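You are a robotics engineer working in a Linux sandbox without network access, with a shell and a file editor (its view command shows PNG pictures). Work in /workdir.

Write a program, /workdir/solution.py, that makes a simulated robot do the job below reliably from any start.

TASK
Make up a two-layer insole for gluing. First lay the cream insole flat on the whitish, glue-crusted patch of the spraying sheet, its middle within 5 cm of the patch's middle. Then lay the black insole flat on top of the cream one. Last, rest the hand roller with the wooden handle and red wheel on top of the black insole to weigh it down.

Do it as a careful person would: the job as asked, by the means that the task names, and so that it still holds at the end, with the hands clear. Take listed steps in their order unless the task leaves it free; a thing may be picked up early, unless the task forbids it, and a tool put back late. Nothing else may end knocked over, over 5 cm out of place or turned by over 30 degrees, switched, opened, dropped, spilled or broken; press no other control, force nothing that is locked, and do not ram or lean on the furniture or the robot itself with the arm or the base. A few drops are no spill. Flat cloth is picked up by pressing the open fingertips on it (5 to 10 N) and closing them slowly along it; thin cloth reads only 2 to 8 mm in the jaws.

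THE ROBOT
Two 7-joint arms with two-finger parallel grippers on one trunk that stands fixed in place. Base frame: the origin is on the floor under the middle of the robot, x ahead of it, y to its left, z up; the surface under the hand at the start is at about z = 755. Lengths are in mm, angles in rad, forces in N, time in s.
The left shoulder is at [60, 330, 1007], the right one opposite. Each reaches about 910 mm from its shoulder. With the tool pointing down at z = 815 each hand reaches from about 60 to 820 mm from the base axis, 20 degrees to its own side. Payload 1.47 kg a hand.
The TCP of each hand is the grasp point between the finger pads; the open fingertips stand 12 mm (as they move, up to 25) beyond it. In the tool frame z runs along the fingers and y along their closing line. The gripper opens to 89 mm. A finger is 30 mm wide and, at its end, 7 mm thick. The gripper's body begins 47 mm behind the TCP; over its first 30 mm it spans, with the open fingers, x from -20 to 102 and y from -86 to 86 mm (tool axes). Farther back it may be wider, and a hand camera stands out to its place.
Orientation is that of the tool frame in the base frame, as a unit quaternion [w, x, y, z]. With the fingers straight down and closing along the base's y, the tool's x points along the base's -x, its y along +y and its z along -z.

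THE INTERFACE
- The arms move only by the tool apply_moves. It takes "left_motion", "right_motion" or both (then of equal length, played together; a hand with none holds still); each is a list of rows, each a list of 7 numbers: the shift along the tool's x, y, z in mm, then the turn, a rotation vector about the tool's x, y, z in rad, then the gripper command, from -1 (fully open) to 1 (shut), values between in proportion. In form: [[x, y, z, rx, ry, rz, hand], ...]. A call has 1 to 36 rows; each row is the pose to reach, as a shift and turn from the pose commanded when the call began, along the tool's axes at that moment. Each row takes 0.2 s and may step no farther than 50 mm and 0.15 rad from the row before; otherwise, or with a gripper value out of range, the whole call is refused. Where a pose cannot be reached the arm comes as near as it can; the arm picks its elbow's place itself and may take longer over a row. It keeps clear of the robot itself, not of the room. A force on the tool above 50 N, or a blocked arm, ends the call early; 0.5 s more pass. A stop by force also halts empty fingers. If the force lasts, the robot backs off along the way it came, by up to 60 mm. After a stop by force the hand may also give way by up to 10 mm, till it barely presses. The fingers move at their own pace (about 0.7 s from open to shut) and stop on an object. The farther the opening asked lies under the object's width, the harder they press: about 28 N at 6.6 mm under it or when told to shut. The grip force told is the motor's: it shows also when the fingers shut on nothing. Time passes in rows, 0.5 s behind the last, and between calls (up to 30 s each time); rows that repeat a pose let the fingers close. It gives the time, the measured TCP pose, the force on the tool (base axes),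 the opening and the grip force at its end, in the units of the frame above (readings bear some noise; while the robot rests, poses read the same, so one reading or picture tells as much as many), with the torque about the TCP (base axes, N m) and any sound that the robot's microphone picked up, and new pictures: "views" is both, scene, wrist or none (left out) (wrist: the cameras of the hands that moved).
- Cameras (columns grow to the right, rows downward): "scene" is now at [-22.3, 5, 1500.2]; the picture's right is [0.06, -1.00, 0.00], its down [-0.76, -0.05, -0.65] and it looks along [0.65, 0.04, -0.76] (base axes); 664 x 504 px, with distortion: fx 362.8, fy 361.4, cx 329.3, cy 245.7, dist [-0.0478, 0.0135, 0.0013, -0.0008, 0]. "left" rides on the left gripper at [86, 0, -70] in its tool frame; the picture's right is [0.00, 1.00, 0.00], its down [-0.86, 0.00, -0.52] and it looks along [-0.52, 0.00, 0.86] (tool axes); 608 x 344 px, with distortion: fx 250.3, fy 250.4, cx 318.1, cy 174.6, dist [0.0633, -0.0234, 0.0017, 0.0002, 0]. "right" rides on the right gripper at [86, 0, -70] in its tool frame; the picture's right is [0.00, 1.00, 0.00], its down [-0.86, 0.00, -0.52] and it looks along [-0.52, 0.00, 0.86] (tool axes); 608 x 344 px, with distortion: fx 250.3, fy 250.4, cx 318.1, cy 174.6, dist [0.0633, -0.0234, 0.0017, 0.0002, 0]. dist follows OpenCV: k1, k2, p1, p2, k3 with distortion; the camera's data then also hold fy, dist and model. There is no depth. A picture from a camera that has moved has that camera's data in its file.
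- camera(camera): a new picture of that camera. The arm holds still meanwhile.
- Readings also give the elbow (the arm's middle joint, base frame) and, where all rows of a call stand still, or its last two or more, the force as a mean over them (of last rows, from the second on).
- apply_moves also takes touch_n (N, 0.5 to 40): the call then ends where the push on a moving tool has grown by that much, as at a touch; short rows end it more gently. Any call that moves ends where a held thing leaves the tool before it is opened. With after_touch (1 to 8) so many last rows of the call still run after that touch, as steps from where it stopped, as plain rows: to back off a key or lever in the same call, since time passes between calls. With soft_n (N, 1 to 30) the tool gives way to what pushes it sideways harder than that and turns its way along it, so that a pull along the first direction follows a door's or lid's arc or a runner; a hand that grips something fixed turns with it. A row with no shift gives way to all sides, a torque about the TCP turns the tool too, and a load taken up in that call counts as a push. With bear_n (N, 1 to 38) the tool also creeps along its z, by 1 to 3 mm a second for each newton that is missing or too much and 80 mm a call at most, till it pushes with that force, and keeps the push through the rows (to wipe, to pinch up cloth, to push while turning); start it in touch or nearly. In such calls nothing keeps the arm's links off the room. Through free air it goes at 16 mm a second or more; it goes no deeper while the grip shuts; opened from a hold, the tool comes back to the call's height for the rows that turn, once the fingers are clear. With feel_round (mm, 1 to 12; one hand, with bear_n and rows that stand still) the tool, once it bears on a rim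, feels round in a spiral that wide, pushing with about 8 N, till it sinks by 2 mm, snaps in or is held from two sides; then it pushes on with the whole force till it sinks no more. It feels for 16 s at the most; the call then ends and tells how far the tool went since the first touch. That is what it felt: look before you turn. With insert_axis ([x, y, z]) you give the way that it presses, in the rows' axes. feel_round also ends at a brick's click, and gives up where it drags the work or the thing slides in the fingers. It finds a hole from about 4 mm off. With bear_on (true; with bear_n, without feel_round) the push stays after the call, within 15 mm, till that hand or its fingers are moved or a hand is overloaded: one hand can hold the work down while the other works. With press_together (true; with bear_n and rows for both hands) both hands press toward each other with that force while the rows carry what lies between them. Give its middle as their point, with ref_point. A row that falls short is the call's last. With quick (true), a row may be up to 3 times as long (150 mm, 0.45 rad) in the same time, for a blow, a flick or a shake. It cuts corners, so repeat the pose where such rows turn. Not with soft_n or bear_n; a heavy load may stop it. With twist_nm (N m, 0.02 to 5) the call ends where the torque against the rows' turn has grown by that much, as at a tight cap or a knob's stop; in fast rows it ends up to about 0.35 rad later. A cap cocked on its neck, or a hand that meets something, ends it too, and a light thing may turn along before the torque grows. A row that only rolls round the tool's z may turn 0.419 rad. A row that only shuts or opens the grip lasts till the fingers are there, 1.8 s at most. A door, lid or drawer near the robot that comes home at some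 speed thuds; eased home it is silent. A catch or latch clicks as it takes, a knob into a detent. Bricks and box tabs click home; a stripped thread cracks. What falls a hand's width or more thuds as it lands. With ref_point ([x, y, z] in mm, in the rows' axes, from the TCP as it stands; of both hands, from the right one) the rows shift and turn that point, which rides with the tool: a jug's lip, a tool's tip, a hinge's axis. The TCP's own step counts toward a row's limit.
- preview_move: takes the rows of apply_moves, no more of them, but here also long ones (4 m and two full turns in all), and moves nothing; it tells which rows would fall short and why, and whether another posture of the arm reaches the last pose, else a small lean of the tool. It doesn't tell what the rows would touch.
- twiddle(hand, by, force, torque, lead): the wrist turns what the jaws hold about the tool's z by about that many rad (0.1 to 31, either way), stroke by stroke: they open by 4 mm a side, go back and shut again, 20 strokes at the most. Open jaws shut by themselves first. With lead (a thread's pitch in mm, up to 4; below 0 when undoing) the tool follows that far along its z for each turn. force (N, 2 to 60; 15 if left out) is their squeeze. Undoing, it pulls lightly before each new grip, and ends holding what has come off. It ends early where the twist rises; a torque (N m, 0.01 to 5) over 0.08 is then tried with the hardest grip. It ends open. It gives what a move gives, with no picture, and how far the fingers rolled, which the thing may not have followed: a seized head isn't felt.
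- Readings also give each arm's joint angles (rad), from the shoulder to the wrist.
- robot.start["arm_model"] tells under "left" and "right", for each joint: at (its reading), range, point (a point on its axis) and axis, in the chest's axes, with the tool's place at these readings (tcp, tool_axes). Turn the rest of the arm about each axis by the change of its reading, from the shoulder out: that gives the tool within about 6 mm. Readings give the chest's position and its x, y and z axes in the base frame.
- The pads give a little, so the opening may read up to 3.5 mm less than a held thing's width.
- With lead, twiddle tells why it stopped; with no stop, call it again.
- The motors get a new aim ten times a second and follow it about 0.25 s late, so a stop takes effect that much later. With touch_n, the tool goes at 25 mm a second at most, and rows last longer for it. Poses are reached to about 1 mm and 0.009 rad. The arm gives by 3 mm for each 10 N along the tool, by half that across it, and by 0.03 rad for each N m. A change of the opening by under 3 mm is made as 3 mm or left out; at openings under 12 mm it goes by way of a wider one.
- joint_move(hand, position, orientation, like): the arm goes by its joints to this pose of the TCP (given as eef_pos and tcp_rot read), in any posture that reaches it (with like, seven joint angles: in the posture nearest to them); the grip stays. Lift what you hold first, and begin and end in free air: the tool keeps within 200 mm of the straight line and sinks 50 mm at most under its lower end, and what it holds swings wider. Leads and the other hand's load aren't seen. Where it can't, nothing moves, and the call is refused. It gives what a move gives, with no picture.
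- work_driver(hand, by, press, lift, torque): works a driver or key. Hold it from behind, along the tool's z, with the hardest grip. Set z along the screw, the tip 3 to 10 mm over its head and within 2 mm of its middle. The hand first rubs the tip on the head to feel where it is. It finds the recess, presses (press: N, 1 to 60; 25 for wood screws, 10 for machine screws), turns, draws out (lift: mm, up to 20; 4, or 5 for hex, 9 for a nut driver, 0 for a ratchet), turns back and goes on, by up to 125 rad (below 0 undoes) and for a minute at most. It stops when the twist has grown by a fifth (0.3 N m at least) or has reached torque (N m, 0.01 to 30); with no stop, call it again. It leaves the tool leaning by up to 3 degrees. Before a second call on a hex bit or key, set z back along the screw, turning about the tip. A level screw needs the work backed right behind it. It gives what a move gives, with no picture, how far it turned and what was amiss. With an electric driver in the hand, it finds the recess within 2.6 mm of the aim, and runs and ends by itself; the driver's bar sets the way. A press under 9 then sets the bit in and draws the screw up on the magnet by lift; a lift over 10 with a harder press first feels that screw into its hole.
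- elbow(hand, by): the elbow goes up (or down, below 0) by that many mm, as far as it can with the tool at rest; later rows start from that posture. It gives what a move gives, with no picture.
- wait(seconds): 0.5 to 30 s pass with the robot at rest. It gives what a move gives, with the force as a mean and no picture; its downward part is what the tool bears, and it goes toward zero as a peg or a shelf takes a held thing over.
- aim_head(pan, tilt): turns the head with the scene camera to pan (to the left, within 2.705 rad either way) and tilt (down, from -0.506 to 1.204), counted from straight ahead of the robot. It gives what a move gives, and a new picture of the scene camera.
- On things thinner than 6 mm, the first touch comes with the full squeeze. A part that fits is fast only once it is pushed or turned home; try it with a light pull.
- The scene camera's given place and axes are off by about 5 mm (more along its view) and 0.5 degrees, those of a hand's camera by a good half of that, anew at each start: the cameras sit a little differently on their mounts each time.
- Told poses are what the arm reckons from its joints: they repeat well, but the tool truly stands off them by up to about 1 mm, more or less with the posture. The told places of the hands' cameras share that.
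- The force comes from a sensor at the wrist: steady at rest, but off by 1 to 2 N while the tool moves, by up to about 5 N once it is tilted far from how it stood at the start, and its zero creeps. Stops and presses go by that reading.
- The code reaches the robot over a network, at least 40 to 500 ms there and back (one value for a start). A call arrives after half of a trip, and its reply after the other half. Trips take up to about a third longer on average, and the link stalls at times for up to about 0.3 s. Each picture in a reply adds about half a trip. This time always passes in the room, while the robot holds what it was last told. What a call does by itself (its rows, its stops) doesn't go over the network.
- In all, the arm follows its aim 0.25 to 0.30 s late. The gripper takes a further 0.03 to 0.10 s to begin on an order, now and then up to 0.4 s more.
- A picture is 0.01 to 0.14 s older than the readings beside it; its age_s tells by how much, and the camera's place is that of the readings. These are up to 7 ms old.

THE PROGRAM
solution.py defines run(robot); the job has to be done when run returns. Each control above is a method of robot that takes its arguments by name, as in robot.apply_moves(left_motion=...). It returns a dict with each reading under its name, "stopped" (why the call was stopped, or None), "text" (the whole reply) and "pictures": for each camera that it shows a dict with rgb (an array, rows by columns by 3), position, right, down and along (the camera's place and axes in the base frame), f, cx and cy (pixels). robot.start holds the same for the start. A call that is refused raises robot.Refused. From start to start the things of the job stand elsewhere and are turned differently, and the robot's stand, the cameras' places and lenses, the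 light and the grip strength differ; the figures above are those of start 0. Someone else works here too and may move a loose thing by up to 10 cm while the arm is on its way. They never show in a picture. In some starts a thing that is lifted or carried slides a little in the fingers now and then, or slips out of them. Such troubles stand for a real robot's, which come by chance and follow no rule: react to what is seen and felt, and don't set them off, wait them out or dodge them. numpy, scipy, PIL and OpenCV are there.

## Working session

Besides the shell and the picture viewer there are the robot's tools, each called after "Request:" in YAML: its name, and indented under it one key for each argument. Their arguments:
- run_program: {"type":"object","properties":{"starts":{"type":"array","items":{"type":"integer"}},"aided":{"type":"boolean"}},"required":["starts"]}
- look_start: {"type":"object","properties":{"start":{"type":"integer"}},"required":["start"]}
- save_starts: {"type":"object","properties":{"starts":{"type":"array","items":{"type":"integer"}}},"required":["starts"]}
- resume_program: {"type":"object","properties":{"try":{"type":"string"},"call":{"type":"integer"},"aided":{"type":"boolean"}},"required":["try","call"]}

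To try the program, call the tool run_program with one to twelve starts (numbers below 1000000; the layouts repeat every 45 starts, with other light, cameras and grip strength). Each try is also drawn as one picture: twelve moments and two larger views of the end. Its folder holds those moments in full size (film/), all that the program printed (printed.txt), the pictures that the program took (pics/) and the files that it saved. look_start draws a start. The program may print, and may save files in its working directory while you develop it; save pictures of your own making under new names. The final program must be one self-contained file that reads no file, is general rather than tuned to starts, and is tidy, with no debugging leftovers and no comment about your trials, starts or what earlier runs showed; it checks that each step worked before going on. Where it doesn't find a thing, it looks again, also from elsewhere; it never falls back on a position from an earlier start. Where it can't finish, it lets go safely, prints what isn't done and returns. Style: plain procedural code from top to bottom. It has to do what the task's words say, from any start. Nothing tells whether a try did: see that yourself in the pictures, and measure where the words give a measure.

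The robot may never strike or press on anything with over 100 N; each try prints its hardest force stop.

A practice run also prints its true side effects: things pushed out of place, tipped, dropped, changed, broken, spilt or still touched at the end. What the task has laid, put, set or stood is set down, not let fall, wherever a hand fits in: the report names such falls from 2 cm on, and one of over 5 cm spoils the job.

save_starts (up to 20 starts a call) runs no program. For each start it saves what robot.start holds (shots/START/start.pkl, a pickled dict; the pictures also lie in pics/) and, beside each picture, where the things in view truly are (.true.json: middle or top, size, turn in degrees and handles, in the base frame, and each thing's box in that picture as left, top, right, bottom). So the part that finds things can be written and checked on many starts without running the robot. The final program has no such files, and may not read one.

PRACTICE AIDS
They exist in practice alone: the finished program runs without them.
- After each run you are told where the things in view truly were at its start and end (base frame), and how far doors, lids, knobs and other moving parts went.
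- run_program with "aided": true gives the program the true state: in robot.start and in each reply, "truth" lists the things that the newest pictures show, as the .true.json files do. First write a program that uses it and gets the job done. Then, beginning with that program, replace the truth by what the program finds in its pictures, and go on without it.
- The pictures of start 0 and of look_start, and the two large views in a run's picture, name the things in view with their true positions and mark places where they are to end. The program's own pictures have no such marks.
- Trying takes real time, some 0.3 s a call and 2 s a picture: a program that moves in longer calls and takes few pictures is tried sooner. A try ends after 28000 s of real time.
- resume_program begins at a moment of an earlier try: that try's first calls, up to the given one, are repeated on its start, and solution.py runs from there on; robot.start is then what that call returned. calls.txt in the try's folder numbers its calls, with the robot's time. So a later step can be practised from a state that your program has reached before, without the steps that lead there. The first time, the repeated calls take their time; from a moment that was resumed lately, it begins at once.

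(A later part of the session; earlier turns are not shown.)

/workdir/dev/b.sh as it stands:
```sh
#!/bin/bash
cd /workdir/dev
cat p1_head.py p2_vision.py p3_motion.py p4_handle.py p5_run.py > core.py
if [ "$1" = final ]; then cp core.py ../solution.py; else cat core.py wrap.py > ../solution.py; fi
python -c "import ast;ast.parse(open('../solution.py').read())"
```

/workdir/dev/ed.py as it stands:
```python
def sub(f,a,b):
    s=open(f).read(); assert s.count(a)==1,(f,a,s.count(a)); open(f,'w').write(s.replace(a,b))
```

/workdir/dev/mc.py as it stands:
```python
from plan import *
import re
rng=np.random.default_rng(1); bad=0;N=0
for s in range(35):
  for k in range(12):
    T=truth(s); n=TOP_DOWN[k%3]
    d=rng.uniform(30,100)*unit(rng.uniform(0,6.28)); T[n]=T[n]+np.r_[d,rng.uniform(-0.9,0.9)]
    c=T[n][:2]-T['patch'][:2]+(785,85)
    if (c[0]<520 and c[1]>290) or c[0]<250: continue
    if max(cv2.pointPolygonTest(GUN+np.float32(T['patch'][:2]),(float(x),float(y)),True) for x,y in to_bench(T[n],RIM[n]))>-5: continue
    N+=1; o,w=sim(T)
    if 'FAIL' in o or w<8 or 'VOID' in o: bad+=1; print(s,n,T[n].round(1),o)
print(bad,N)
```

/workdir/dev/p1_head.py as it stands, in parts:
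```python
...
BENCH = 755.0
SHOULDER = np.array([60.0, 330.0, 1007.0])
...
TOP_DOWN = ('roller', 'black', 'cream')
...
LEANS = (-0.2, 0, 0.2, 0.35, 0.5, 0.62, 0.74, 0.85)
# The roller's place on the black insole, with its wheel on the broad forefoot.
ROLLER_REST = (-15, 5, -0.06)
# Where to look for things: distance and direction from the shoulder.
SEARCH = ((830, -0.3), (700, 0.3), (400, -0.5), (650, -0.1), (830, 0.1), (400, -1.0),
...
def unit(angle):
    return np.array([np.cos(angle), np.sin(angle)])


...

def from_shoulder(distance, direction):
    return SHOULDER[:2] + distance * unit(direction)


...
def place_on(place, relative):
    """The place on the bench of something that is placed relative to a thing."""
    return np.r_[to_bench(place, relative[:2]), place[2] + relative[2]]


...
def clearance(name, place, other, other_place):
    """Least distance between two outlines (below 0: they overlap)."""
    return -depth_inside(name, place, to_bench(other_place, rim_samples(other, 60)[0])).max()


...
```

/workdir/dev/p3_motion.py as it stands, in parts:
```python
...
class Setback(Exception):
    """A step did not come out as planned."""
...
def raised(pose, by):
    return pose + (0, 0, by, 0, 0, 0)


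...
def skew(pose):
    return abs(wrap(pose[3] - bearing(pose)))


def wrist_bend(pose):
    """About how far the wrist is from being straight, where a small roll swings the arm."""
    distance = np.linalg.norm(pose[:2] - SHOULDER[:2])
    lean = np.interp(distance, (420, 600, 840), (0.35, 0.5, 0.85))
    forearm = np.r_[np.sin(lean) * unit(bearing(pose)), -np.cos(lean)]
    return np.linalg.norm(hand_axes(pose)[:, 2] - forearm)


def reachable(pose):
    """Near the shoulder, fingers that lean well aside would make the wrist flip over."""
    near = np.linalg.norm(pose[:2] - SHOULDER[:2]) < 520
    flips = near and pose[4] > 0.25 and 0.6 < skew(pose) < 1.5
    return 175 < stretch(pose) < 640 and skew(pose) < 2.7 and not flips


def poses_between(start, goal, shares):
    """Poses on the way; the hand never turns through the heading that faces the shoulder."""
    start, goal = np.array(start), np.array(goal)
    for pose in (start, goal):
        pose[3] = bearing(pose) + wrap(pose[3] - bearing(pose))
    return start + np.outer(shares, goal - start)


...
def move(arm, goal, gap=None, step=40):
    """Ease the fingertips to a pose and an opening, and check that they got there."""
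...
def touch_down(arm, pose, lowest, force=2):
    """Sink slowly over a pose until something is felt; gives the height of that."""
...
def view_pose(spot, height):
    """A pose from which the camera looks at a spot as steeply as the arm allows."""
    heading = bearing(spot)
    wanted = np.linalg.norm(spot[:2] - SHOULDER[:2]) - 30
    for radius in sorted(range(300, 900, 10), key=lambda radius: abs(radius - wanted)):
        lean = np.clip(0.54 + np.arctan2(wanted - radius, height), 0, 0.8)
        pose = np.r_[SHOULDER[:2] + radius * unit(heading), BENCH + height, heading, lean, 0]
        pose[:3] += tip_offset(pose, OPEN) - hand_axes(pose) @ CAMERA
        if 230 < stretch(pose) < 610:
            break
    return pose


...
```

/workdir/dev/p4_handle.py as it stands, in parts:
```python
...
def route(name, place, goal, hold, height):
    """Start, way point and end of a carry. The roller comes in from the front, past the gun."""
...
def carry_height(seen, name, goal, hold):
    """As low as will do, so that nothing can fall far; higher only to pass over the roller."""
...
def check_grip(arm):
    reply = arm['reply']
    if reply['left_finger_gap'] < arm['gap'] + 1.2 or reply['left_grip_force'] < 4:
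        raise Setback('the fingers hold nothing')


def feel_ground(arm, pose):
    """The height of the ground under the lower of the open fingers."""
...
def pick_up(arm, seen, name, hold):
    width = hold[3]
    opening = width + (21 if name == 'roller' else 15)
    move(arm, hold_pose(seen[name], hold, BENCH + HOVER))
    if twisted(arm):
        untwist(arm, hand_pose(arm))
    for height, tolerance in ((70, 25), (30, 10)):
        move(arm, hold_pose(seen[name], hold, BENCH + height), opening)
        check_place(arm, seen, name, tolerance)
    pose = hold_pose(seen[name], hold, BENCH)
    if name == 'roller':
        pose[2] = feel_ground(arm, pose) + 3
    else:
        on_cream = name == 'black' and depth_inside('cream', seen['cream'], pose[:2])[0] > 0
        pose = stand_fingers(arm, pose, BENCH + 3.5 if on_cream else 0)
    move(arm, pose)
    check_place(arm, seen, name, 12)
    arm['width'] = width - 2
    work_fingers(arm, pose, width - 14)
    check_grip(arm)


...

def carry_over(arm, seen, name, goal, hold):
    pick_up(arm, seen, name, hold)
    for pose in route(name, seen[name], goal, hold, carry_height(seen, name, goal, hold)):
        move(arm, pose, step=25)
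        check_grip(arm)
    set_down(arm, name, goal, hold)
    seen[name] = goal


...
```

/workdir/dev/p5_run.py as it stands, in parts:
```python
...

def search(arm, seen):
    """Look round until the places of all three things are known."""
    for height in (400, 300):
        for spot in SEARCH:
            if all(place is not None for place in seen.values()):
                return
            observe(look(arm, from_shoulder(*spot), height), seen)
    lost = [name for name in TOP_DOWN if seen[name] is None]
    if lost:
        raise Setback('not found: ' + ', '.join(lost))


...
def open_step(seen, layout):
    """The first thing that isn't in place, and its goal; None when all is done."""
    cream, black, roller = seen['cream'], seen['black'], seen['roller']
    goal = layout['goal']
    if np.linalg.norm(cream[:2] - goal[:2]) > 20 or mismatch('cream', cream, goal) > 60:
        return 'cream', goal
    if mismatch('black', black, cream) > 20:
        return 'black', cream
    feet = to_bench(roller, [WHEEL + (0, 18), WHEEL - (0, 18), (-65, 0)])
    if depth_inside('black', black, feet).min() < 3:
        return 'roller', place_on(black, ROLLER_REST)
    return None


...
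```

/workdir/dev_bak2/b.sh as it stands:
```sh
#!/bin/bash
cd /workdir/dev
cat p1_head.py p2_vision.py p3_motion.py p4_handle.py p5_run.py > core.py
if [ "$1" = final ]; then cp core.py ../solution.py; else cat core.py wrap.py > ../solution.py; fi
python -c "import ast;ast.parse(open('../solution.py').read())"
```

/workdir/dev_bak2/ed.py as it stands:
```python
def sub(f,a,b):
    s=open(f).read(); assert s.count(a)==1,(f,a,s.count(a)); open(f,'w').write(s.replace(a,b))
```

```bash
cd /workdir/dev; cat > e2.py <<'EOF'
from ed import sub
sub('p1_head.py','''def from_shoulder(distance, direction):
    return SHOULDER[:2] + distance * unit(direction)
''','''def distance(point):
    """Level distance from the shoulder to a point."""
    return np.linalg.norm(point[:2] - SHOULDER[:2])


def from_shoulder(radius, direction):
    return SHOULDER[:2] + radius * unit(direction)
''')
sub('p1_head.py','''# The roller's place on the black insole, with its wheel on the broad forefoot.
ROLLER_REST = (-15, 5, -0.06)
''','')
sub('p3_motion.py','''    distance = np.linalg.norm(pose[:2] - SHOULDER[:2])
    lean = np.interp(distance, (420, 600, 840), (0.35, 0.5, 0.85))
''','''    lean = np.interp(distance(pose), (420, 600, 840), (0.35, 0.5, 0.85))
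''')
sub('p3_motion.py','''    """Near the shoulder, fingers that lean well aside would make the wrist flip over."""
    near = np.linalg.norm(pose[:2] - SHOULDER[:2]) < 520
    flips = near and pose[4] > 0.25 and 0.6 < skew(pose) < 1.5
''','''    """Near the shoulder, fingers that lean well outward would make the wrist flip over."""
    flips = distance(pose) < 520 and pose[4] > 0.25 and skew(pose) < 1.5
''')
sub('p3_motion.py','''    wanted = np.linalg.norm(spot[:2] - SHOULDER[:2]) - 30
''','''    wanted = distance(spot) - 30
''')
sub('p3_motion.py','''np.r_[SHOULDER[:2] + radius * unit(heading), BENCH''','''np.r_[from_shoulder(radius, heading), BENCH''')
sub('p4_handle.py','''feel_ground(arm, pose) + 3''','''feel_ground(arm, pose) + 1''')
sub('p4_handle.py','''def carry_over(arm, seen, name, goal, hold):
    pick_up(arm, seen, name, hold)
    for pose in route(name, seen[name], goal, hold, carry_height(seen, name, goal, hold)):
        move(arm, pose, step=25)
        check_grip(arm)
''','''def carry(arm, poses):
    """Take the held thing through poses, as long as it sits between the fingers as it did."""
    for pose in poses:
        before = arm['reply']['left_finger_gap']
        move(arm, pose, step=25)
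        check_grip(arm)
        if arm['reply']['left_finger_gap'] < before - 3:
            raise Setback('it is slipping out of the fingers')


def carry_over(arm, seen, name, goal, hold):
    pick_up(arm, seen, name, hold)
    start, via, end = route(name, seen[name], goal, hold, carry_height(seen, name, goal, hold))
    carry(arm, [start, via])
    if name == 'roller' and clearance(name, goal, 'black', seen['black']) < 0:
        # A sagging handle would shove the insoles: level it on the bench, then carry it raised.
        touch_down(arm, via, BENCH - 14, 3)
        poses = poses_between(via, end, (0, 0.3, 0.65, 1))
        poses[:, 4] += (0, 0.11, 0.17, 0.2)
        carry(arm, poses)
    else:
        carry(arm, [end])
''')
sub('p5_run.py','''        return 'roller', place_on(black, ROLLER_REST)
''','''        # The wheel goes on the broad forefoot, nearer to the toe where the reach calls for it.
        return 'roller', place_on(black, (np.clip(distance(black) - 805, -10, 25), 5, -0.06))
''')
sub('p5_run.py','''    lost = [name for name in TOP_DOWN if seen[name] is None]
''','''    if seen['cream'] is None:  # then it can only be hidden under the black insole
        seen['cream'] = seen['black']
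    lost = [name for name in TOP_DOWN if seen[name] is None]
''')
EOF
python e2.py; ./b.sh; python plan.py | cut -c1-200;  python mc.py | tail
```

```text
0 | b(st) l0.35 515-602 | c l0.5 502-614 | b l0.5 496-617 | r l0.2 215-577 
1 | c l0.5 502-614 | b(st) l0.2 557-621 | b l0.5 493-617 | r(st)* l0 232-324 | r l0.2 253-577 
2 | c l0.5 502-614 | b(st)* l0.2 589-635 | b l0.62 490-597 | r l0.2 258-577 
3 | c l0.85 464-585 | b(st)* l0 448-591 | b l0.62 485-615 | r(st)* l0.2 319-368 | r l0.2 253-594 
4 | c l0.85 464-585 | b l0.62 519-615 | r l0.2 258-594 
5 | c l0.5 502-614 | b l0.62 451-597 | r(st)* l0 229-324 | r l0.2 253-577 
6 | c l0.5 500-600 | b l0.62 575-616 | r l0.2 258-562 GUN19 
7 | c l0.5 500-600 | b l0.5 459-603 | r l0.2 247-562 GUN19 
8 | c l0.85 505-601 | DRAG b | b(st)* l0.35 588-623 | b l0.74 504-614 | r l0.2 242-610 GUN17 
9 | b(st) l0.74 463-608 | c l0.85 512-625 | b l0.85 454-628 | r l0.2 258-621 
10 | c l0.85 464-585 | b(st)* l0 591-599 | b l0.62 489-615 | r l0.2 258-594 
11 | c l0.5 502-614 | b l0.62 554-597 | r l0.2 257-577 
12 | c l0.5 502-614 | DRAG b | DRAG b | DRAG b | b l0.62 487-597 | r l0.2 228-577 
13 | c l0.85 512-625 | b(st) l0 597-615 | b l0.85 454-628 | r l0.2 258-621 
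14 | c l0.5 502-614 | b(st)* l0.2 587-637 | b l0.62 490-597 | r l0.2 236-577 
15 | c l0.5 502-614 | b(st)* l0 488-591 | b l0.62 490-597 | r l0 192-624 
16 | c l0.5 502-614 | DRAG b | DRAG b | b l0.62 501-600 | r l0.2 258-577 
17 | c l0.85 512-625 | b(st) l0.2 562-620 | b l0.85 454-628 | r l0.2 258-621 
18 | c l0.85 464-585 | b l0.74 525-622 | r l0.2 244-594 
19 | c l0.85 464-585 | b l0.62 549-615 | r l0.2 230-594 
20 | c l0.5 500-600 | b l0.5 469-603 | r(st)* l0.5 211-443 | r l0.2 253-562 GUN19 
21 | c l0.5 500-600 | b(st) l0 597-615 | b l0.5 495-603 | r l0.2 257-562 GUN19 
22 | c l0.5 502-614 | b l0.62 498-597 | r(st) l-0.2 213-334 | r l0.2 236-577 
23 | c l0.74 418-578 | b l0.62 553-597 | r l0.2 258-577 
24 | c l0.5 502-614 | DRAG b | b l0.62 536-602 | r l0 202-624 
25 | c l0.5 500-600 | b l0.5 483-603 | r(st)* l0.2 220-368 | r l0.2 253-562 GUN19 
26 | c l0.85 506-614 | DRAG b | DRAG b | DRAG b | b l0.85 536-617 | r l0.2 242-621 
27 | c l0.5 502-614 | b l0.62 481-597 | r(st) l-0.2 195-334 | r l0.2 236-577 
28 | c l0.5 502-614 | b(st) l0 597-621 | b l0.5 496-617 | r l0.2 256-577 
29 | c l0.85 506-614 | DRAG b | b l0.85 514-617 | r l0.2 258-621 
30 | c l0.85 505-601 | b(st) l0.2 542-588 | b l0.74 463-614 | r l0.2 258-610 GUN17 
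31 | c l0.85 506-614 | DRAG b | b l0.85 547-617 | r l0.2 258-621 
32 | c l0.85 464-585 | b(st)* l0.2 587-636 | b l0.62 491-615 | r l0.2 255-594 
33 | c l0.85 506-614 | DRAG b | b l0.85 581-617 | r l0.2 251-621 
34 | c l0.5 502-614 | b l0.5 526-617 | r l0 228-624 
0 397
```

```bash
cd /workdir/dev; cat > e3.py <<'EOF'
from ed import sub
sub('p5_run.py','''def search(arm, seen):''','''def search(arm, seen, begun):''')
sub('p5_run.py','''    if seen['cream'] is None:  # then it can only be hidden under the black insole
''','''    if begun and seen['cream'] is None:  # then it can only be hidden under the black insole
''')
sub('p5_run.py','''            search(arm, seen)
''','''            search(arm, seen, layout is not None)
''')
EOF
python e3.py; ./b.sh
```

```text
(no output)
```

Request:
run_program:
  starts: [51,47,58,59,62,63,64,68,70,73]
  aided: true

```text
start 51: the program ran to its end; ended at 166 s after 80 calls; force stops 0; side effects: none; picture: runs/016_start51/film.png
truly, at the start (base frame, mm): medium foam insole middle [696.0, 326.0, 755.0], turned -179.0 degrees; spraying sheet top [785.0, 135.0, 755.0], turned -90.0 degrees; large black foam insole middle [807.0, 519.0, 758.0], turned -152.0 degrees; hand roller middle [441.0, 292.0, 763.0], turned -88.0 degrees; glue flow knob middle [527.0, 39.0, 765.0], turned to 360.0 degrees (shut 0.0, open 360.0); spray width knob middle [527.0, 62.0, 765.0], turned to 180.0 degrees (shut 0.0, open 180.0); glue spray gun middle [618.0, 22.0, 771.0], turned 21.0 degrees; spray gun trigger middle [624.0, 24.0, 771.0], turned to -0.0 degrees (shut 0.0, open 16.0); roller wheel middle [443.0, 215.0, 769.0], turned to -0.0 degrees (shut 0.0, open 360.0); crumpled film scrap middle [718.0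, -109.0, 755.0]; rubber band middle [784.0, -28.0, 756.0], turned -75.0 degrees
truly, at the end (base frame, mm): spraying sheet top [785.0, 135.0, 755.0], turned -90.0 degrees; large black foam insole middle [772.0, 144.0, 759.0], turned 165.0 degrees; hand roller middle [782.0, 132.0, 774.0], turned 162.0 degrees; roller wheel middle [709.0, 157.0, 780.0], turned to -1.9 degrees (shut 0.0, open 360.0); spray gun trigger middle [624.0, 24.0, 771.0], turned to -0.0 degrees (shut 0.0, open 16.0); glue spray gun middle [618.0, 22.0, 771.0], turned 21.0 degrees; rubber band middle [784.0, -28.0, 756.0], turned -75.0 degrees; spray width knob middle [527.0, 62.0, 765.0], turned to 180.0 degrees (shut 0.0, open 180.0); rubber band middle [827.0, -31.0, 756.0], turned -75.0 degrees; glue flow knob middle [527.0, 39.0, 765.0], turned to 360.0 degrees (shut 0.0, open 360.0); crumpled film scrap middle [718.0, -109.0, 755.0]; blue air hose middle [591.0, -499.0, 797.0]; spray can middle [1121.0, 133.0, 835.0], turned -102.0 degrees; dusty bag of rags middle [1085.0, 9.0, 794.0], turned -98.0 degrees
truly, parts that move: glue flow knob turns from 0 (shut) to 360 (open) degrees: 360 at the start, 360 to 360 on the way, 360 at the end; spray width knob turns from 0 (shut) to 180 (open) degrees: 180 at the start, 180 to 180 on the way, 180 at the end; spray gun trigger turns from 0 (shut) to 16 (open) degrees: -0 at the start, -0 to -0 on the way, -0 at the end; roller wheel turns from 0 (shut) to 360 (open) degrees: -0 at the start, -1.9 to 0.6 on the way, -1.9 at the end; extractor fan blades turns from 0 (shut) to 360 (open) degrees: 0 at the start, 0 to 0 on the way, 0 at the end
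Done: the cream insole lies on the patch, the black one on it, the roller on top.

start 47: the program ran to its end; ended at 314 s after 162 calls; force stops 0; side effects: none; picture: runs/016_start47/film.png
truly, at the start (base frame, mm): medium foam insole middle [696.0, 276.0, 755.0], turned -179.0 degrees; spraying sheet top [785.0, 85.0, 755.0], turned -90.0 degrees; large black foam insole middle [794.0, 425.0, 758.0], turned 30.0 degrees; hand roller middle [417.0, 253.0, 763.0], turned -51.0 degrees; spray width knob middle [527.0, 12.0, 765.0], turned to 180.0 degrees (shut 0.0, open 180.0); glue flow knob middle [527.0, -11.0, 765.0], turned to 360.0 degrees (shut 0.0, open 360.0); roller wheel middle [465.0, 192.0, 769.0], turned to -0.0 degrees (shut 0.0, open 360.0); glue spray gun middle [618.0, -28.0, 771.0], turned 21.0 degrees; spray gun trigger middle [624.0, -26.0, 771.0], turned to -0.0 degrees (shut 0.0, open 16.0); crumpled film scrap middle [718.0, -159.0, 755.0]; rubber band middle [784.0, -78.0, 756.0], turned -75.0 degrees
truly, at the end (base frame, mm): medium foam insole middle [773.0, 100.0, 756.0], turned 163.0 degrees; spraying sheet top [785.0, 85.0, 755.0], turned -90.0 degrees; large black foam insole middle [775.0, 102.0, 759.0], turned 163.0 degrees; hand roller middle [788.0, 95.0, 774.0], turned 162.0 degrees; roller wheel middle [715.0, 120.0, 780.0], turned to -0.1 degrees (shut 0.0, open 360.0); spray gun trigger middle [624.0, -26.0, 771.0], turned to -0.0 degrees (shut 0.0, open 16.0); glue spray gun middle [618.0, -28.0, 771.0], turned 21.0 degrees; rubber band middle [784.0, -78.0, 756.0], turned -75.0 degrees; spray width knob middle [527.0, 12.0, 765.0], turned to 180.0 degrees (shut 0.0, open 180.0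); glue flow knob middle [527.0, -11.0, 765.0], turned to 360.0 degrees (shut 0.0, open 360.0); rubber band middle [827.0, -81.0, 756.0], turned -75.0 degrees; crumpled film scrap middle [718.0, -159.0, 755.0]; blue air hose middle [591.0, -549.0, 797.0]; spray can middle [1121.0, 83.0, 835.0], turned -102.0 degrees; small bottle middle [1122.0, 134.0, 813.0], turned -90.0 degrees; dusty bag of rags middle [1085.0, -41.0, 794.0], turned -98.0 degrees
truly, parts that move: spray width knob turns from 0 (shut) to 180 (open) degrees: 180 at the start, 180 to 180 on the way, 180 at the end; glue flow knob turns from 0 (shut) to 360 (open) degrees: 360 at the start, 360 to 360 on the way, 360 at the end; roller wheel turns from 0 (shut) to 360 (open) degrees: -0 at the start, -3.7 to 7.2 on the way, -0.1 at the end; spray gun trigger turns from 0 (shut) to 16 (open) degrees: -0 at the start, -0 to -0 on the way, -0 at the end
Setback with the black insole: stopped in row 14 (left hand): the held thing left the tool; the commanded pose is now the measured one
Setback with the roller: stopped in row 8 (left hand): the held thing left the tool; the commanded pose is now the measured one
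Setback with the roller: stopped in row 16 (left hand): the held thing left the tool; the commanded pose is now the measured one
Done: the cream insole lies on the patch, the black one on it, the roller on top.

start 58: the program ran to its end; ended at 234 s after 116 calls; force stops 0; side effects: none; picture: runs/016_start58/film.png
truly, at the start (base frame, mm): medium foam insole middle [746.0, 226.0, 755.0], turned -179.0 degrees; spraying sheet top [835.0, 35.0, 755.0], turned -90.0 degrees; large black foam insole middle [749.0, 512.0, 758.0], turned 78.0 degrees; hand roller middle [410.0, -6.0, 763.0], turned 49.0 degrees; roller wheel middle [461.0, 52.0, 769.0], turned to -0.0 degrees (shut 0.0, open 360.0); spray width knob middle [577.0, -39.0, 765.0], turned to 180.0 degrees (shut 0.0, open 180.0); glue flow knob middle [577.0, -61.0, 765.0], turned to 360.0 degrees (shut 0.0, open 360.0); glue spray gun middle [668.0, -78.0, 771.0], turned 21.0 degrees; spray gun trigger middle [674.0, -76.0, 771.0], turned to -0.0 degrees (shut 0.0, open 16.0)
truly, at the end (base frame, mm): medium foam insole middle [816.0, 51.0, 756.0], turned 160.0 degrees; spraying sheet top [835.0, 35.0, 755.0], turned -90.0 degrees; large black foam insole middle [817.0, 51.0, 759.0], turned 161.0 degrees; hand roller middle [815.0, 48.0, 774.0], turned 158.0 degrees; roller wheel middle [743.0, 77.0, 780.0], turned to 4.8 degrees (shut 0.0, open 360.0); spray gun trigger middle [674.0, -76.0, 771.0], turned to -0.0 degrees (shut 0.0, open 16.0); glue spray gun middle [668.0, -78.0, 771.0], turned 21.0 degrees; spray width knob middle [577.0, -39.0, 765.0], turned to 180.0 degrees (shut 0.0, open 180.0); glue flow knob middle [577.0, -61.0, 765.0], turned to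 360.0 degrees (shut 0.0, open 360.0); rubber band middle [834.0, -128.0, 756.0], turned -75.0 degrees; rubber band middle [877.0, -131.0, 756.0], turned -75.0 degrees; crumpled film scrap middle [768.0, -209.0, 755.0]; blue air hose middle [641.0, -599.0, 797.0]; spray can middle [1171.0, 33.0, 835.0], turned -102.0 degrees; dusty bag of rags middle [1135.0, -91.0, 794.0], turned -98.0 degrees
truly, parts that move: roller wheel turns from 0 (shut) to 360 (open) degrees: -0 at the start, -2.5 to 6.6 on the way, 4.8 at the end; spray width knob turns from 0 (shut) to 180 (open) degrees: 180 at the start, 180 to 180 on the way, 180 at the end; glue flow knob turns from 0 (shut) to 360 (open) degrees: 360 at the start, 360 to 360 on the way, 360 at the end; spray gun trigger turns from 0 (shut) to 16 (open) degrees: -0 at the start, -0 to -0 on the way, -0 at the end
Setback with the black insole: stopped in row 17 (left hand): the held thing left the tool; the commanded pose is now the measured one
Setback with the roller: stopped in row 12 (left hand): the held thing left the tool; the commanded pose is now the measured one
Done: the cream insole lies on the patch, the black one on it, the roller on top.

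start 59: the program ran to its end; ended at 220 s after 108 calls; force stops 0; side effects: none; picture: runs/016_start59/film.png
truly, at the start (base frame, mm): medium foam insole middle [696.0, 276.0, 755.0], turned -179.0 degrees; spraying sheet top [785.0, 85.0, 755.0], turned -90.0 degrees; large black foam insole middle [791.0, 471.0, 758.0], turned 9.0 degrees; hand roller middle [275.0, 120.0, 763.0], turned -108.0 degrees; glue flow knob middle [527.0, -11.0, 765.0], turned to 360.0 degrees (shut 0.0, open 360.0); spray width knob middle [527.0, 12.0, 765.0], turned to 180.0 degrees (shut 0.0, open 180.0); glue spray gun middle [618.0, -27.0, 771.0], turned 21.0 degrees; spray gun trigger middle [624.0, -26.0, 771.0], turned to -0.0 degrees (shut 0.0, open 16.0); crumpled film scrap middle [718.0, -159.0, 755.0]; rubber band middle [784.0, -78.0, 756.0], turned -75.0 degrees; roller wheel middle [250.0, 47.0, 769.0], turned to -0.0 degrees (shut 0.0, open 360.0); rubber band middle [827.0, -81.0, 756.0], turned -75.0 degrees; yellow glue hose middle [769.0, -356.0, 901.0]
truly, at the end (base frame, mm): medium foam insole middle [775.0, 105.0, 756.0], turned 163.0 degrees; spraying sheet top [785.0, 85.0, 755.0], turned -90.0 degrees; large black foam insole middle [774.0, 108.0, 759.0], turned 164.0 degrees; hand roller middle [787.0, 102.0, 774.0], turned 161.0 degrees; roller wheel middle [714.0, 127.0, 780.0], turned to -0.5 degrees (shut 0.0, open 360.0); spray gun trigger middle [624.0, -26.0, 771.0], turned to -0.0 degrees (shut 0.0, open 16.0); glue spray gun middle [618.0, -27.0, 771.0], turned 21.0 degrees; rubber band middle [784.0, -78.0, 756.0], turned -75.0 degrees; spray width knob middle [527.0, 12.0, 765.0], turned to 180.0 degrees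 (shut 0.0, open 180.0); glue flow knob middle [527.0, -11.0, 765.0], turned to 360.0 degrees (shut 0.0, open 360.0); rubber band middle [827.0, -81.0, 756.0], turned -75.0 degrees; crumpled film scrap middle [718.0, -159.0, 755.0]; blue air hose middle [591.0, -549.0, 797.0]; lid middle [1122.0, 134.0, 866.0], turned -90.0 degrees; spray can middle [1121.0, 83.0, 835.0], turned -102.0 degrees; small bottle middle [1122.0, 134.0, 813.0], turned -90.0 degrees
truly, parts that move: glue flow knob turns from 0 (shut) to 360 (open) degrees: 360 at the start, 360 to 360 on the way, 360 at the end; spray width knob turns from 0 (shut) to 180 (open) degrees: 180 at the start, 180 to 180 on the way, 180 at the end; spray gun trigger turns from 0 (shut) to 16 (open) degrees: -0 at the start, -0 to -0 on the way, -0 at the end; roller wheel turns from 0 (shut) to 360 (open) degrees: -0 at the start, -0.9 to -0 on the way, -0.5 at the end
Done: the cream insole lies on the patch, the black one on it, the roller on top.

start 62: the program ran to its end; ended at 209 s after 107 calls; force stops 0; side effects: none; picture: runs/016_start62/film.png
truly, at the start (base frame, mm): medium foam insole middle [746.0, 226.0, 755.0], turned -179.0 degrees; spraying sheet top [835.0, 35.0, 755.0], turned -90.0 degrees; large black foam insole middle [710.0, 574.0, 758.0], turned 93.0 degrees; hand roller middle [449.0, -37.0, 763.0], turned 107.0 degrees; roller wheel middle [427.0, 37.0, 769.0], turned to -0.0 degrees (shut 0.0, open 360.0); spray width knob middle [577.0, -39.0, 765.0], turned to 180.0 degrees (shut 0.0, open 180.0); glue flow knob middle [577.0, -61.0, 765.0], turned to 360.0 degrees (shut 0.0, open 360.0); glue spray gun middle [668.0, -78.0, 771.0],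 turned 21.0 degrees; spray gun trigger middle [674.0, -76.0, 771.0], turned to -0.0 degrees (shut 0.0, open 16.0)
truly, at the end (base frame, mm): medium foam insole middle [816.0, 53.0, 756.0], turned 162.0 degrees; spraying sheet top [835.0, 35.0, 755.0], turned -90.0 degrees; large black foam insole middle [816.0, 55.0, 759.0], turned 162.0 degrees; hand roller middle [811.0, 52.0, 774.0], turned 159.0 degrees; roller wheel middle [739.0, 81.0, 780.0], turned to 1.5 degrees (shut 0.0, open 360.0); spray gun trigger middle [674.0, -76.0, 771.0], turned to -0.0 degrees (shut 0.0, open 16.0); glue spray gun middle [668.0, -78.0, 771.0], turned 21.0 degrees; spray width knob middle [577.0, -39.0, 765.0], turned to 180.0 degrees (shut 0.0, open 180.0); glue flow knob middle [577.0, -61.0, 765.0], turned to 360.0 degrees (shut 0.0, open 360.0); rubber band middle [834.0, -128.0, 756.0], turned -75.0 degrees; rubber band middle [877.0, -131.0, 756.0], turned -75.0 degrees; crumpled film scrap middle [768.0, -209.0, 755.0]; blue air hose middle [641.0, -599.0, 797.0]; spray can middle [1171.0, 33.0, 835.0], turned -102.0 degrees; dusty bag of rags middle [1135.0, -91.0, 794.0], turned -98.0 degrees
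truly, parts that move: roller wheel turns from 0 (shut) to 360 (open) degrees: -0 at the start, -0 to 3 on the way, 1.5 at the end; spray width knob turns from 0 (shut) to 180 (open) degrees: 180 at the start, 180 to 180 on the way, 180 at the end; glue flow knob turns from 0 (shut) to 360 (open) degrees: 360 at the start, 360 to 360 on the way, 360 at the end; spray gun trigger turns from 0 (shut) to 16 (open) degrees: -0 at the start, -0 to -0 on the way, -0 at the end
Done: the cream insole lies on the patch, the black one on it, the roller on top.

start 63: the program ran to its end; ended at 247 s after 133 calls; force stops 0; side effects: none; picture: runs/016_start63/film.png
truly, at the start (base frame, mm): medium foam insole middle [696.0, 226.0, 755.0], turned -179.0 degrees; spraying sheet top [785.0, 35.0, 755.0], turned -90.0 degrees; large black foam insole middle [780.0, 497.0, 758.0], turned -92.0 degrees; hand roller middle [377.0, 63.0, 763.0], turned 179.0 degrees; spray width knob middle [527.0, -38.0, 765.0], turned to 180.0 degrees (shut 0.0, open 180.0); glue flow knob middle [527.0, -61.0, 765.0], turned to 360.0 degrees (shut 0.0, open 360.0); glue spray gun middle [618.0, -78.0, 771.0], turned 21.0 degrees; roller wheel middle [300.0, 65.0, 769.0], turned to -0.0 degrees (shut 0.0, open 360.0); spray gun trigger middle [624.0, -76.0, 771.0], turned to -0.0 degrees (shut 0.0, open 16.0); crumpled film scrap middle [718.0, -209.0, 755.0]; rubber band middle [784.0, -128.0, 756.0], turned -75.0 degrees
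truly, at the end (base frame, mm): medium foam insole middle [777.0, 51.0, 756.0], turned 160.0 degrees; spraying sheet top [785.0, 35.0, 755.0], turned -90.0 degrees; large black foam insole middle [781.0, 50.0, 759.0], turned 160.0 degrees; hand roller middle [788.0, 40.0, 774.0], turned 156.0 degrees; roller wheel middle [718.0, 72.0, 780.0], turned to -32.3 degrees (shut 0.0, open 360.0); spray gun trigger middle [624.0, -76.0, 771.0], turned to -0.0 degrees (shut 0.0, open 16.0); glue spray gun middle [618.0, -78.0, 771.0], turned 21.0 degrees; rubber band middle [784.0, -128.0, 756.0], turned -75.0 degrees; spray width knob middle [527.0, -38.0, 765.0], turned to 180.0 degrees (shut 0.0, open 180.0); rubber band middle [827.0, -131.0, 756.0], turned -75.0 degrees; glue flow knob middle [527.0, -61.0, 765.0], turned to 360.0 degrees (shut 0.0, open 360.0); crumpled film scrap middle [718.0, -209.0, 755.0]; blue air hose middle [591.0, -599.0, 797.0]; spray can button middle [1121.0, 33.0, 924.0], slid to -0.0 (shut 0.0, open 3.0); spray can middle [1121.0, 33.0, 835.0], turned -102.0 degrees; dusty bag of rags middle [1085.0, -91.0, 794.0], turned -98.0 degrees
truly, parts that move: spray width knob turns from 0 (shut) to 180 (open) degrees: 180 at the start, 180 to 180 on the way, 180 at the end; glue flow knob turns from 0 (shut) to 360 (open) degrees: 360 at the start, 360 to 360 on the way, 360 at the end; roller wheel turns from 0 (shut) to 360 (open) degrees: -0 at the start, -35.6 to -0 on the way, -32.3 at the end; spray gun trigger turns from 0 (shut) to 16 (open) degrees: -0 at the start, -0 to -0 on the way, -0 at the end; spray can button slides from 0 (shut) to 3 (open) mm: -0 at the start, -0 to -0 on the way, -0 at the end
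Setback with the black insole: stopped in row 14 (left hand): the held thing left the tool; the commanded pose is now the measured one
Setback with the roller: stopped in row 5 (left hand): the held thing left the tool; the commanded pose is now the measured one
Setback with the roller: stopped in row 15 (left hand): the held thing left the tool; the commanded pose is now the measured one
Done: the cream insole lies on the patch, the black one on it, the roller on top.

start 64: the program ran to its end; ended at 182 s after 80 calls; force stops 0; side effects: none; picture: runs/016_start64/film.png
truly, at the start (base frame, mm): medium foam insole middle [696.0, 226.0, 755.0], turned -179.0 degrees; spraying sheet top [785.0, 35.0, 755.0], turned -90.0 degrees; large black foam insole middle [728.0, 613.0, 758.0], turned 152.0 degrees; hand roller middle [401.0, 194.0, 763.0], turned 110.0 degrees; spray width knob middle [527.0, -38.0, 765.0], turned to 180.0 degrees (shut 0.0, open 180.0); glue flow knob middle [527.0, -61.0, 765.0], turned to 360.0 degrees (shut 0.0, open 360.0); glue spray gun middle [618.0, -77.0, 771.0], turned 21.0 degrees; spray gun trigger middle [624.0, -76.0, 771.0], turned to -0.0 degrees (shut 0.0, open 16.0); roller wheel middle [376.0, 267.0, 769.0], turned to -0.0 degrees (shut 0.0, open 360.0); crumpled film scrap middle [718.0, -209.0, 755.0]; rubber band middle [784.0, -128.0, 756.0], turned -75.0 degrees; rubber band middle [827.0, -131.0, 756.0], turned -75.0 degrees
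truly, at the end (base frame, mm): spraying sheet top [785.0, 35.0, 755.0], turned -90.0 degrees; large black foam insole middle [777.0, 44.0, 759.0], turned 164.0 degrees; hand roller middle [787.0, 34.0, 774.0], turned 162.0 degrees; roller wheel middle [714.0, 58.0, 780.0], turned to -4.0 degrees (shut 0.0, open 360.0); spray gun trigger middle [624.0, -76.0, 771.0], turned to -0.0 degrees (shut 0.0, open 16.0); glue spray gun middle [618.0, -77.0, 771.0], turned 21.0 degrees; rubber band middle [784.0, -128.0, 756.0], turned -75.0 degrees; rubber band middle [827.0, -131.0, 756.0], turned -75.0 degrees; spray width knob middle [527.0, -38.0, 765.0], turned to 180.0 degrees (shut 0.0, open 180.0); glue flow knob middle [527.0, -61.0, 765.0], turned to 360.0 degrees (shut 0.0, open 360.0); crumpled film scrap middle [718.0, -209.0, 755.0]; blue air hose middle [591.0, -599.0, 797.0]; spray can middle [1121.0, 33.0, 835.0], turned -102.0 degrees; dusty bag of rags middle [1085.0, -91.0, 794.0], turned -98.0 degrees; blue crate lid middle [658.0, -445.0, 757.0], turned -90.0 degrees; woven sack of foam blanks middle [709.0, -441.0, 824.0], turned -89.0 degrees
truly, parts that move: spray width knob turns from 0 (shut) to 180 (open) degrees: 180 at the start, 180 to 180 on the way, 180 at the end; glue flow knob turns from 0 (shut) to 360 (open) degrees: 360 at the start, 360 to 360 on the way, 360 at the end; spray gun trigger turns from 0 (shut) to 16 (open) degrees: -0 at the start, -0 to -0 on the way, -0 at the end; roller wheel turns from 0 (shut) to 360 (open) degrees: -0 at the start, -4 to -0 on the way, -4 at the end
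Done: the cream insole lies on the patch, the black one on it, the roller on top.

start 68: the program ran to its end; ended at 205 s after 98 calls; force stops 0; side effects: none; picture: runs/016_start68/film.png
truly, at the start (base frame, mm): medium foam insole middle [645.0, 281.0, 754.0], turned 178.0 degrees; spraying sheet top [785.0, 85.0, 755.0], turned -90.0 degrees; large black foam insole middle [752.0, 561.0, 758.0], turned -163.0 degrees; hand roller middle [350.0, 71.0, 763.0], turned 12.0 degrees; roller wheel middle [426.0, 87.0, 769.0], turned to -0.0 degrees (shut 0.0, open 360.0); spray width knob middle [527.0, 12.0, 765.0], turned to 180.0 degrees (shut 0.0, open 180.0); glue flow knob middle [527.0, -11.0, 765.0], turned to 360.0 degrees (shut 0.0, open 360.0); glue spray gun middle [618.0, -28.0, 771.0], turned 21.0 degrees; spray gun trigger middle [624.0, -26.0, 771.0], turned to -0.0 degrees (shut 0.0, open 16.0); crumpled film scrap middle [718.0, -159.0, 755.0]; rubber band middle [784.0, -78.0, 756.0], turned -75.0 degrees; rubber band middle [827.0, -81.0, 756.0], turned -75.0 degrees
truly, at the end (base frame, mm): medium foam insole middle [779.0, 98.0, 756.0], turned 162.0 degrees; spraying sheet top [785.0, 85.0, 755.0], turned -90.0 degrees; large black foam insole middle [777.0, 98.0, 759.0], turned 162.0 degrees; hand roller middle [788.0, 88.0, 774.0], turned 159.0 degrees; roller wheel middle [715.0, 116.0, 779.0], turned to -9.2 degrees (shut 0.0, open 360.0); spray gun trigger middle [624.0, -26.0, 771.0], turned to -0.0 degrees (shut 0.0, open 16.0); glue spray gun middle [618.0, -28.0, 771.0], turned 21.0 degrees; rubber band middle [784.0, -78.0, 756.0], turned -75.0 degrees; spray width knob middle [527.0, 12.0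, 765.0], turned to 180.0 degrees (shut 0.0, open 180.0); rubber band middle [827.0, -81.0, 756.0], turned -75.0 degrees; glue flow knob middle [527.0, -11.0, 765.0], turned to 360.0 degrees (shut 0.0, open 360.0); crumpled film scrap middle [718.0, -159.0, 755.0]; blue air hose middle [591.0, -549.0, 797.0]; spray can middle [1121.0, 83.0, 835.0], turned -102.0 degrees; dusty bag of rags middle [1085.0, -41.0, 794.0], turned -98.0 degrees; blue crate lid middle [658.0, -395.0, 757.0], turned -90.0 degrees
truly, parts that move: roller wheel turns from 0 (shut) to 360 (open) degrees: -0 at the start, -9.3 to -0 on the way, -9.2 at the end; spray width knob turns from 0 (shut) to 180 (open) degrees: 180 at the start, 180 to 180 on the way, 180 at the end; glue flow knob turns from 0 (shut) to 360 (open) degrees: 360 at the start, 360 to 360 on the way, 360 at the end; spray gun trigger turns from 0 (shut) to 16 (open) degrees: -0 at the start, -0 to -0 on the way, -0 at the end; extractor fan blades turns from 0 (shut) to 360 (open) degrees: 0 at the start, 0 to 0 on the way, 0 at the end
Setback with the roller: stopped in row 14 (left hand): the held thing left the tool; the commanded pose is now the measured one
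Done: the cream insole lies on the patch, the black one on it, the roller on top.

start 70: the program ran to its end; ended at 623 s after 278 calls; force stops 0; side effects: none; picture: runs/016_start70/film.png
truly, at the start (base frame, mm): medium foam insole middle [696.0, 326.0, 755.0], turned -179.0 degrees; spraying sheet top [785.0, 135.0, 755.0], turned -90.0 degrees; large black foam insole middle [648.0, 670.0, 758.0], turned -56.0 degrees; hand roller middle [279.0, 97.0, 763.0], turned -38.0 degrees; glue flow knob middle [527.0, 39.0, 765.0], turned to 360.0 degrees (shut 0.0, open 360.0); spray width knob middle [527.0, 62.0, 765.0], turned to 180.0 degrees (shut 0.0, open 180.0); roller wheel middle [339.0, 49.0, 769.0], turned to -0.0 degrees (shut 0.0, open 360.0); glue spray gun middle [618.0, 22.0, 771.0], turned 21.0 degrees; spray gun trigger middle [624.0, 24.0, 771.0], turned to -0.0 degrees (shut 0.0, open 16.0); crumpled film scrap middle [718.0, -109.0, 755.0]; rubber band middle [784.0, -28.0, 756.0], turned -75.0 degrees
truly, at the end (base frame, mm): medium foam insole middle [769.0, 146.0, 756.0], turned 165.0 degrees; spraying sheet top [785.0, 135.0, 755.0], turned -90.0 degrees; large black foam insole middle [766.0, 150.0, 759.0], turned 168.0 degrees; hand roller middle [776.0, 141.0, 774.0], turned 165.0 degrees; roller wheel middle [702.0, 161.0, 779.0], turned to 8.9 degrees (shut 0.0, open 360.0); spray gun trigger middle [624.0, 24.0, 771.0], turned to -0.0 degrees (shut 0.0, open 16.0); glue spray gun middle [618.0, 22.0, 771.0], turned 21.0 degrees; spray width knob middle [527.0, 62.0, 765.0], turned to 180.0 degrees (shut 0.0, open 180.0); rubber band middle [784.0, -28.0, 756.0], turned -75.0 degrees; glue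 flow knob middle [527.0, 39.0, 765.0], turned to 360.0 degrees (shut 0.0, open 360.0); rubber band middle [827.0, -31.0, 756.0], turned -75.0 degrees; crumpled film scrap middle [718.0, -109.0, 755.0]; blue air hose middle [591.0, -499.0, 797.0]; spray can button middle [1121.0, 133.0, 924.0], slid to -0.0 (shut 0.0, open 3.0); lid middle [1122.0, 184.0, 866.0], turned -90.0 degrees; spray can middle [1121.0, 133.0, 835.0], turned -102.0 degrees
truly, parts that move: glue flow knob turns from 0 (shut) to 360 (open) degrees: 360 at the start, 360 to 360 on the way, 360 at the end; spray width knob turns from 0 (shut) to 180 (open) degrees: 180 at the start, 180 to 180 on the way, 180 at the end; roller wheel turns from 0 (shut) to 360 (open) degrees: -0 at the start, -0 to 13.1 on the way, 8.9 at the end; spray gun trigger turns from 0 (shut) to 16 (open) degrees: -0 at the start, -0 to -0 on the way, -0 at the end; spray can button slides from 0 (shut) to 3 (open) mm: -0 at the start, -0 to -0 on the way, -0 at the end
Setback with the cream insole: stopped in row 12 (left hand): the held thing left the tool; the commanded pose is now the measured one
Setback with the cream insole: it is not where it was seen
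Setback with the cream insole: it is not where it was seen
Setback with the cream insole: it is not where it was seen
Setback with the cream insole: it is not where it was seen
Setback with the black insole: it is not where it was seen
Setback with the black insole: stopped in row 15 (left hand): the held thing left the tool; the commanded pose is now the measured one
Setback with the roller: stopped in row 21 (left hand): the held thing left the tool; the commanded pose is now the measured one
Setback with the roller: stopped in row 4 (left hand): the held thing left the tool; the commanded pose is now the measured one
Done: the cream insole lies on the patch, the black one on it, the roller on top.

start 73: the program ran to its end; ended at 272 s after 124 calls; force stops 0; side effects: none; picture: runs/016_start73/film.png
truly, at the start (base frame, mm): medium foam insole middle [696.0, 276.0, 755.0], turned -179.0 degrees; spraying sheet top [785.0, 85.0, 755.0], turned -90.0 degrees; large black foam insole middle [784.0, 438.0, 758.0], turned 47.0 degrees; hand roller middle [333.0, -14.0, 763.0], turned 83.0 degrees; spray width knob middle [527.0, 12.0, 765.0], turned to 180.0 degrees (shut 0.0, open 180.0); glue flow knob middle [527.0, -11.0, 765.0], turned to 360.0 degrees (shut 0.0, open 360.0); roller wheel middle [344.0, 63.0, 769.0], turned to -0.0 degrees (shut 0.0, open 360.0); glue spray gun middle [618.0, -28.0, 771.0], turned 21.0 degrees; spray gun trigger middle [624.0, -26.0, 771.0], turned to -0.0 degrees (shut 0.0, open 16.0); crumpled film scrap middle [718.0, -159.0, 755.0]; rubber band middle [784.0, -78.0, 756.0], turned -75.0 degrees
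truly, at the end (base frame, mm): medium foam insole middle [776.0, 101.0, 756.0], turned 164.0 degrees; spraying sheet top [785.0, 85.0, 755.0], turned -90.0 degrees; large black foam insole middle [778.0, 101.0, 759.0], turned 165.0 degrees; hand roller middle [787.0, 95.0, 774.0], turned 162.0 degrees; roller wheel middle [713.0, 120.0, 780.0], turned to -3.2 degrees (shut 0.0, open 360.0); spray gun trigger middle [624.0, -26.0, 771.0], turned to -0.0 degrees (shut 0.0, open 16.0); glue spray gun middle [618.0, -28.0, 771.0], turned 21.0 degrees; rubber band middle [784.0, -78.0, 756.0], turned -75.0 degrees; spray width knob middle [527.0, 12.0, 765.0], turned to 180.0 degrees (shut 0.0, open 180.0); glue flow knob middle [527.0, -11.0, 765.0], turned to 360.0 degrees (shut 0.0, open 360.0); rubber band middle [827.0, -81.0, 756.0], turned -75.0 degrees; crumpled film scrap middle [718.0, -159.0, 755.0]; blue air hose middle [591.0, -549.0, 797.0]; spray can middle [1121.0, 83.0, 835.0], turned -102.0 degrees; small bottle middle [1122.0, 134.0, 813.0], turned -90.0 degrees; dusty bag of rags middle [1085.0, -41.0, 794.0], turned -98.0 degrees
truly, parts that move: spray width knob turns from 0 (shut) to 180 (open) degrees: 180 at the start, 180 to 180 on the way, 180 at the end; glue flow knob turns from 0 (shut) to 360 (open) degrees: 360 at the start, 360 to 360 on the way, 360 at the end; roller wheel turns from 0 (shut) to 360 (open) degrees: -0 at the start, -3.3 to -0 on the way, -3.2 at the end; spray gun trigger turns from 0 (shut) to 16 (open) degrees: -0 at the start, -0 to -0 on the way, -0 at the end
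Setback with the black insole: stopped in row 8 (left hand): the held thing left the tool; the commanded pose is now the measured one
Done: the cream insole lies on the patch, the black one on it, the roller on top.
```

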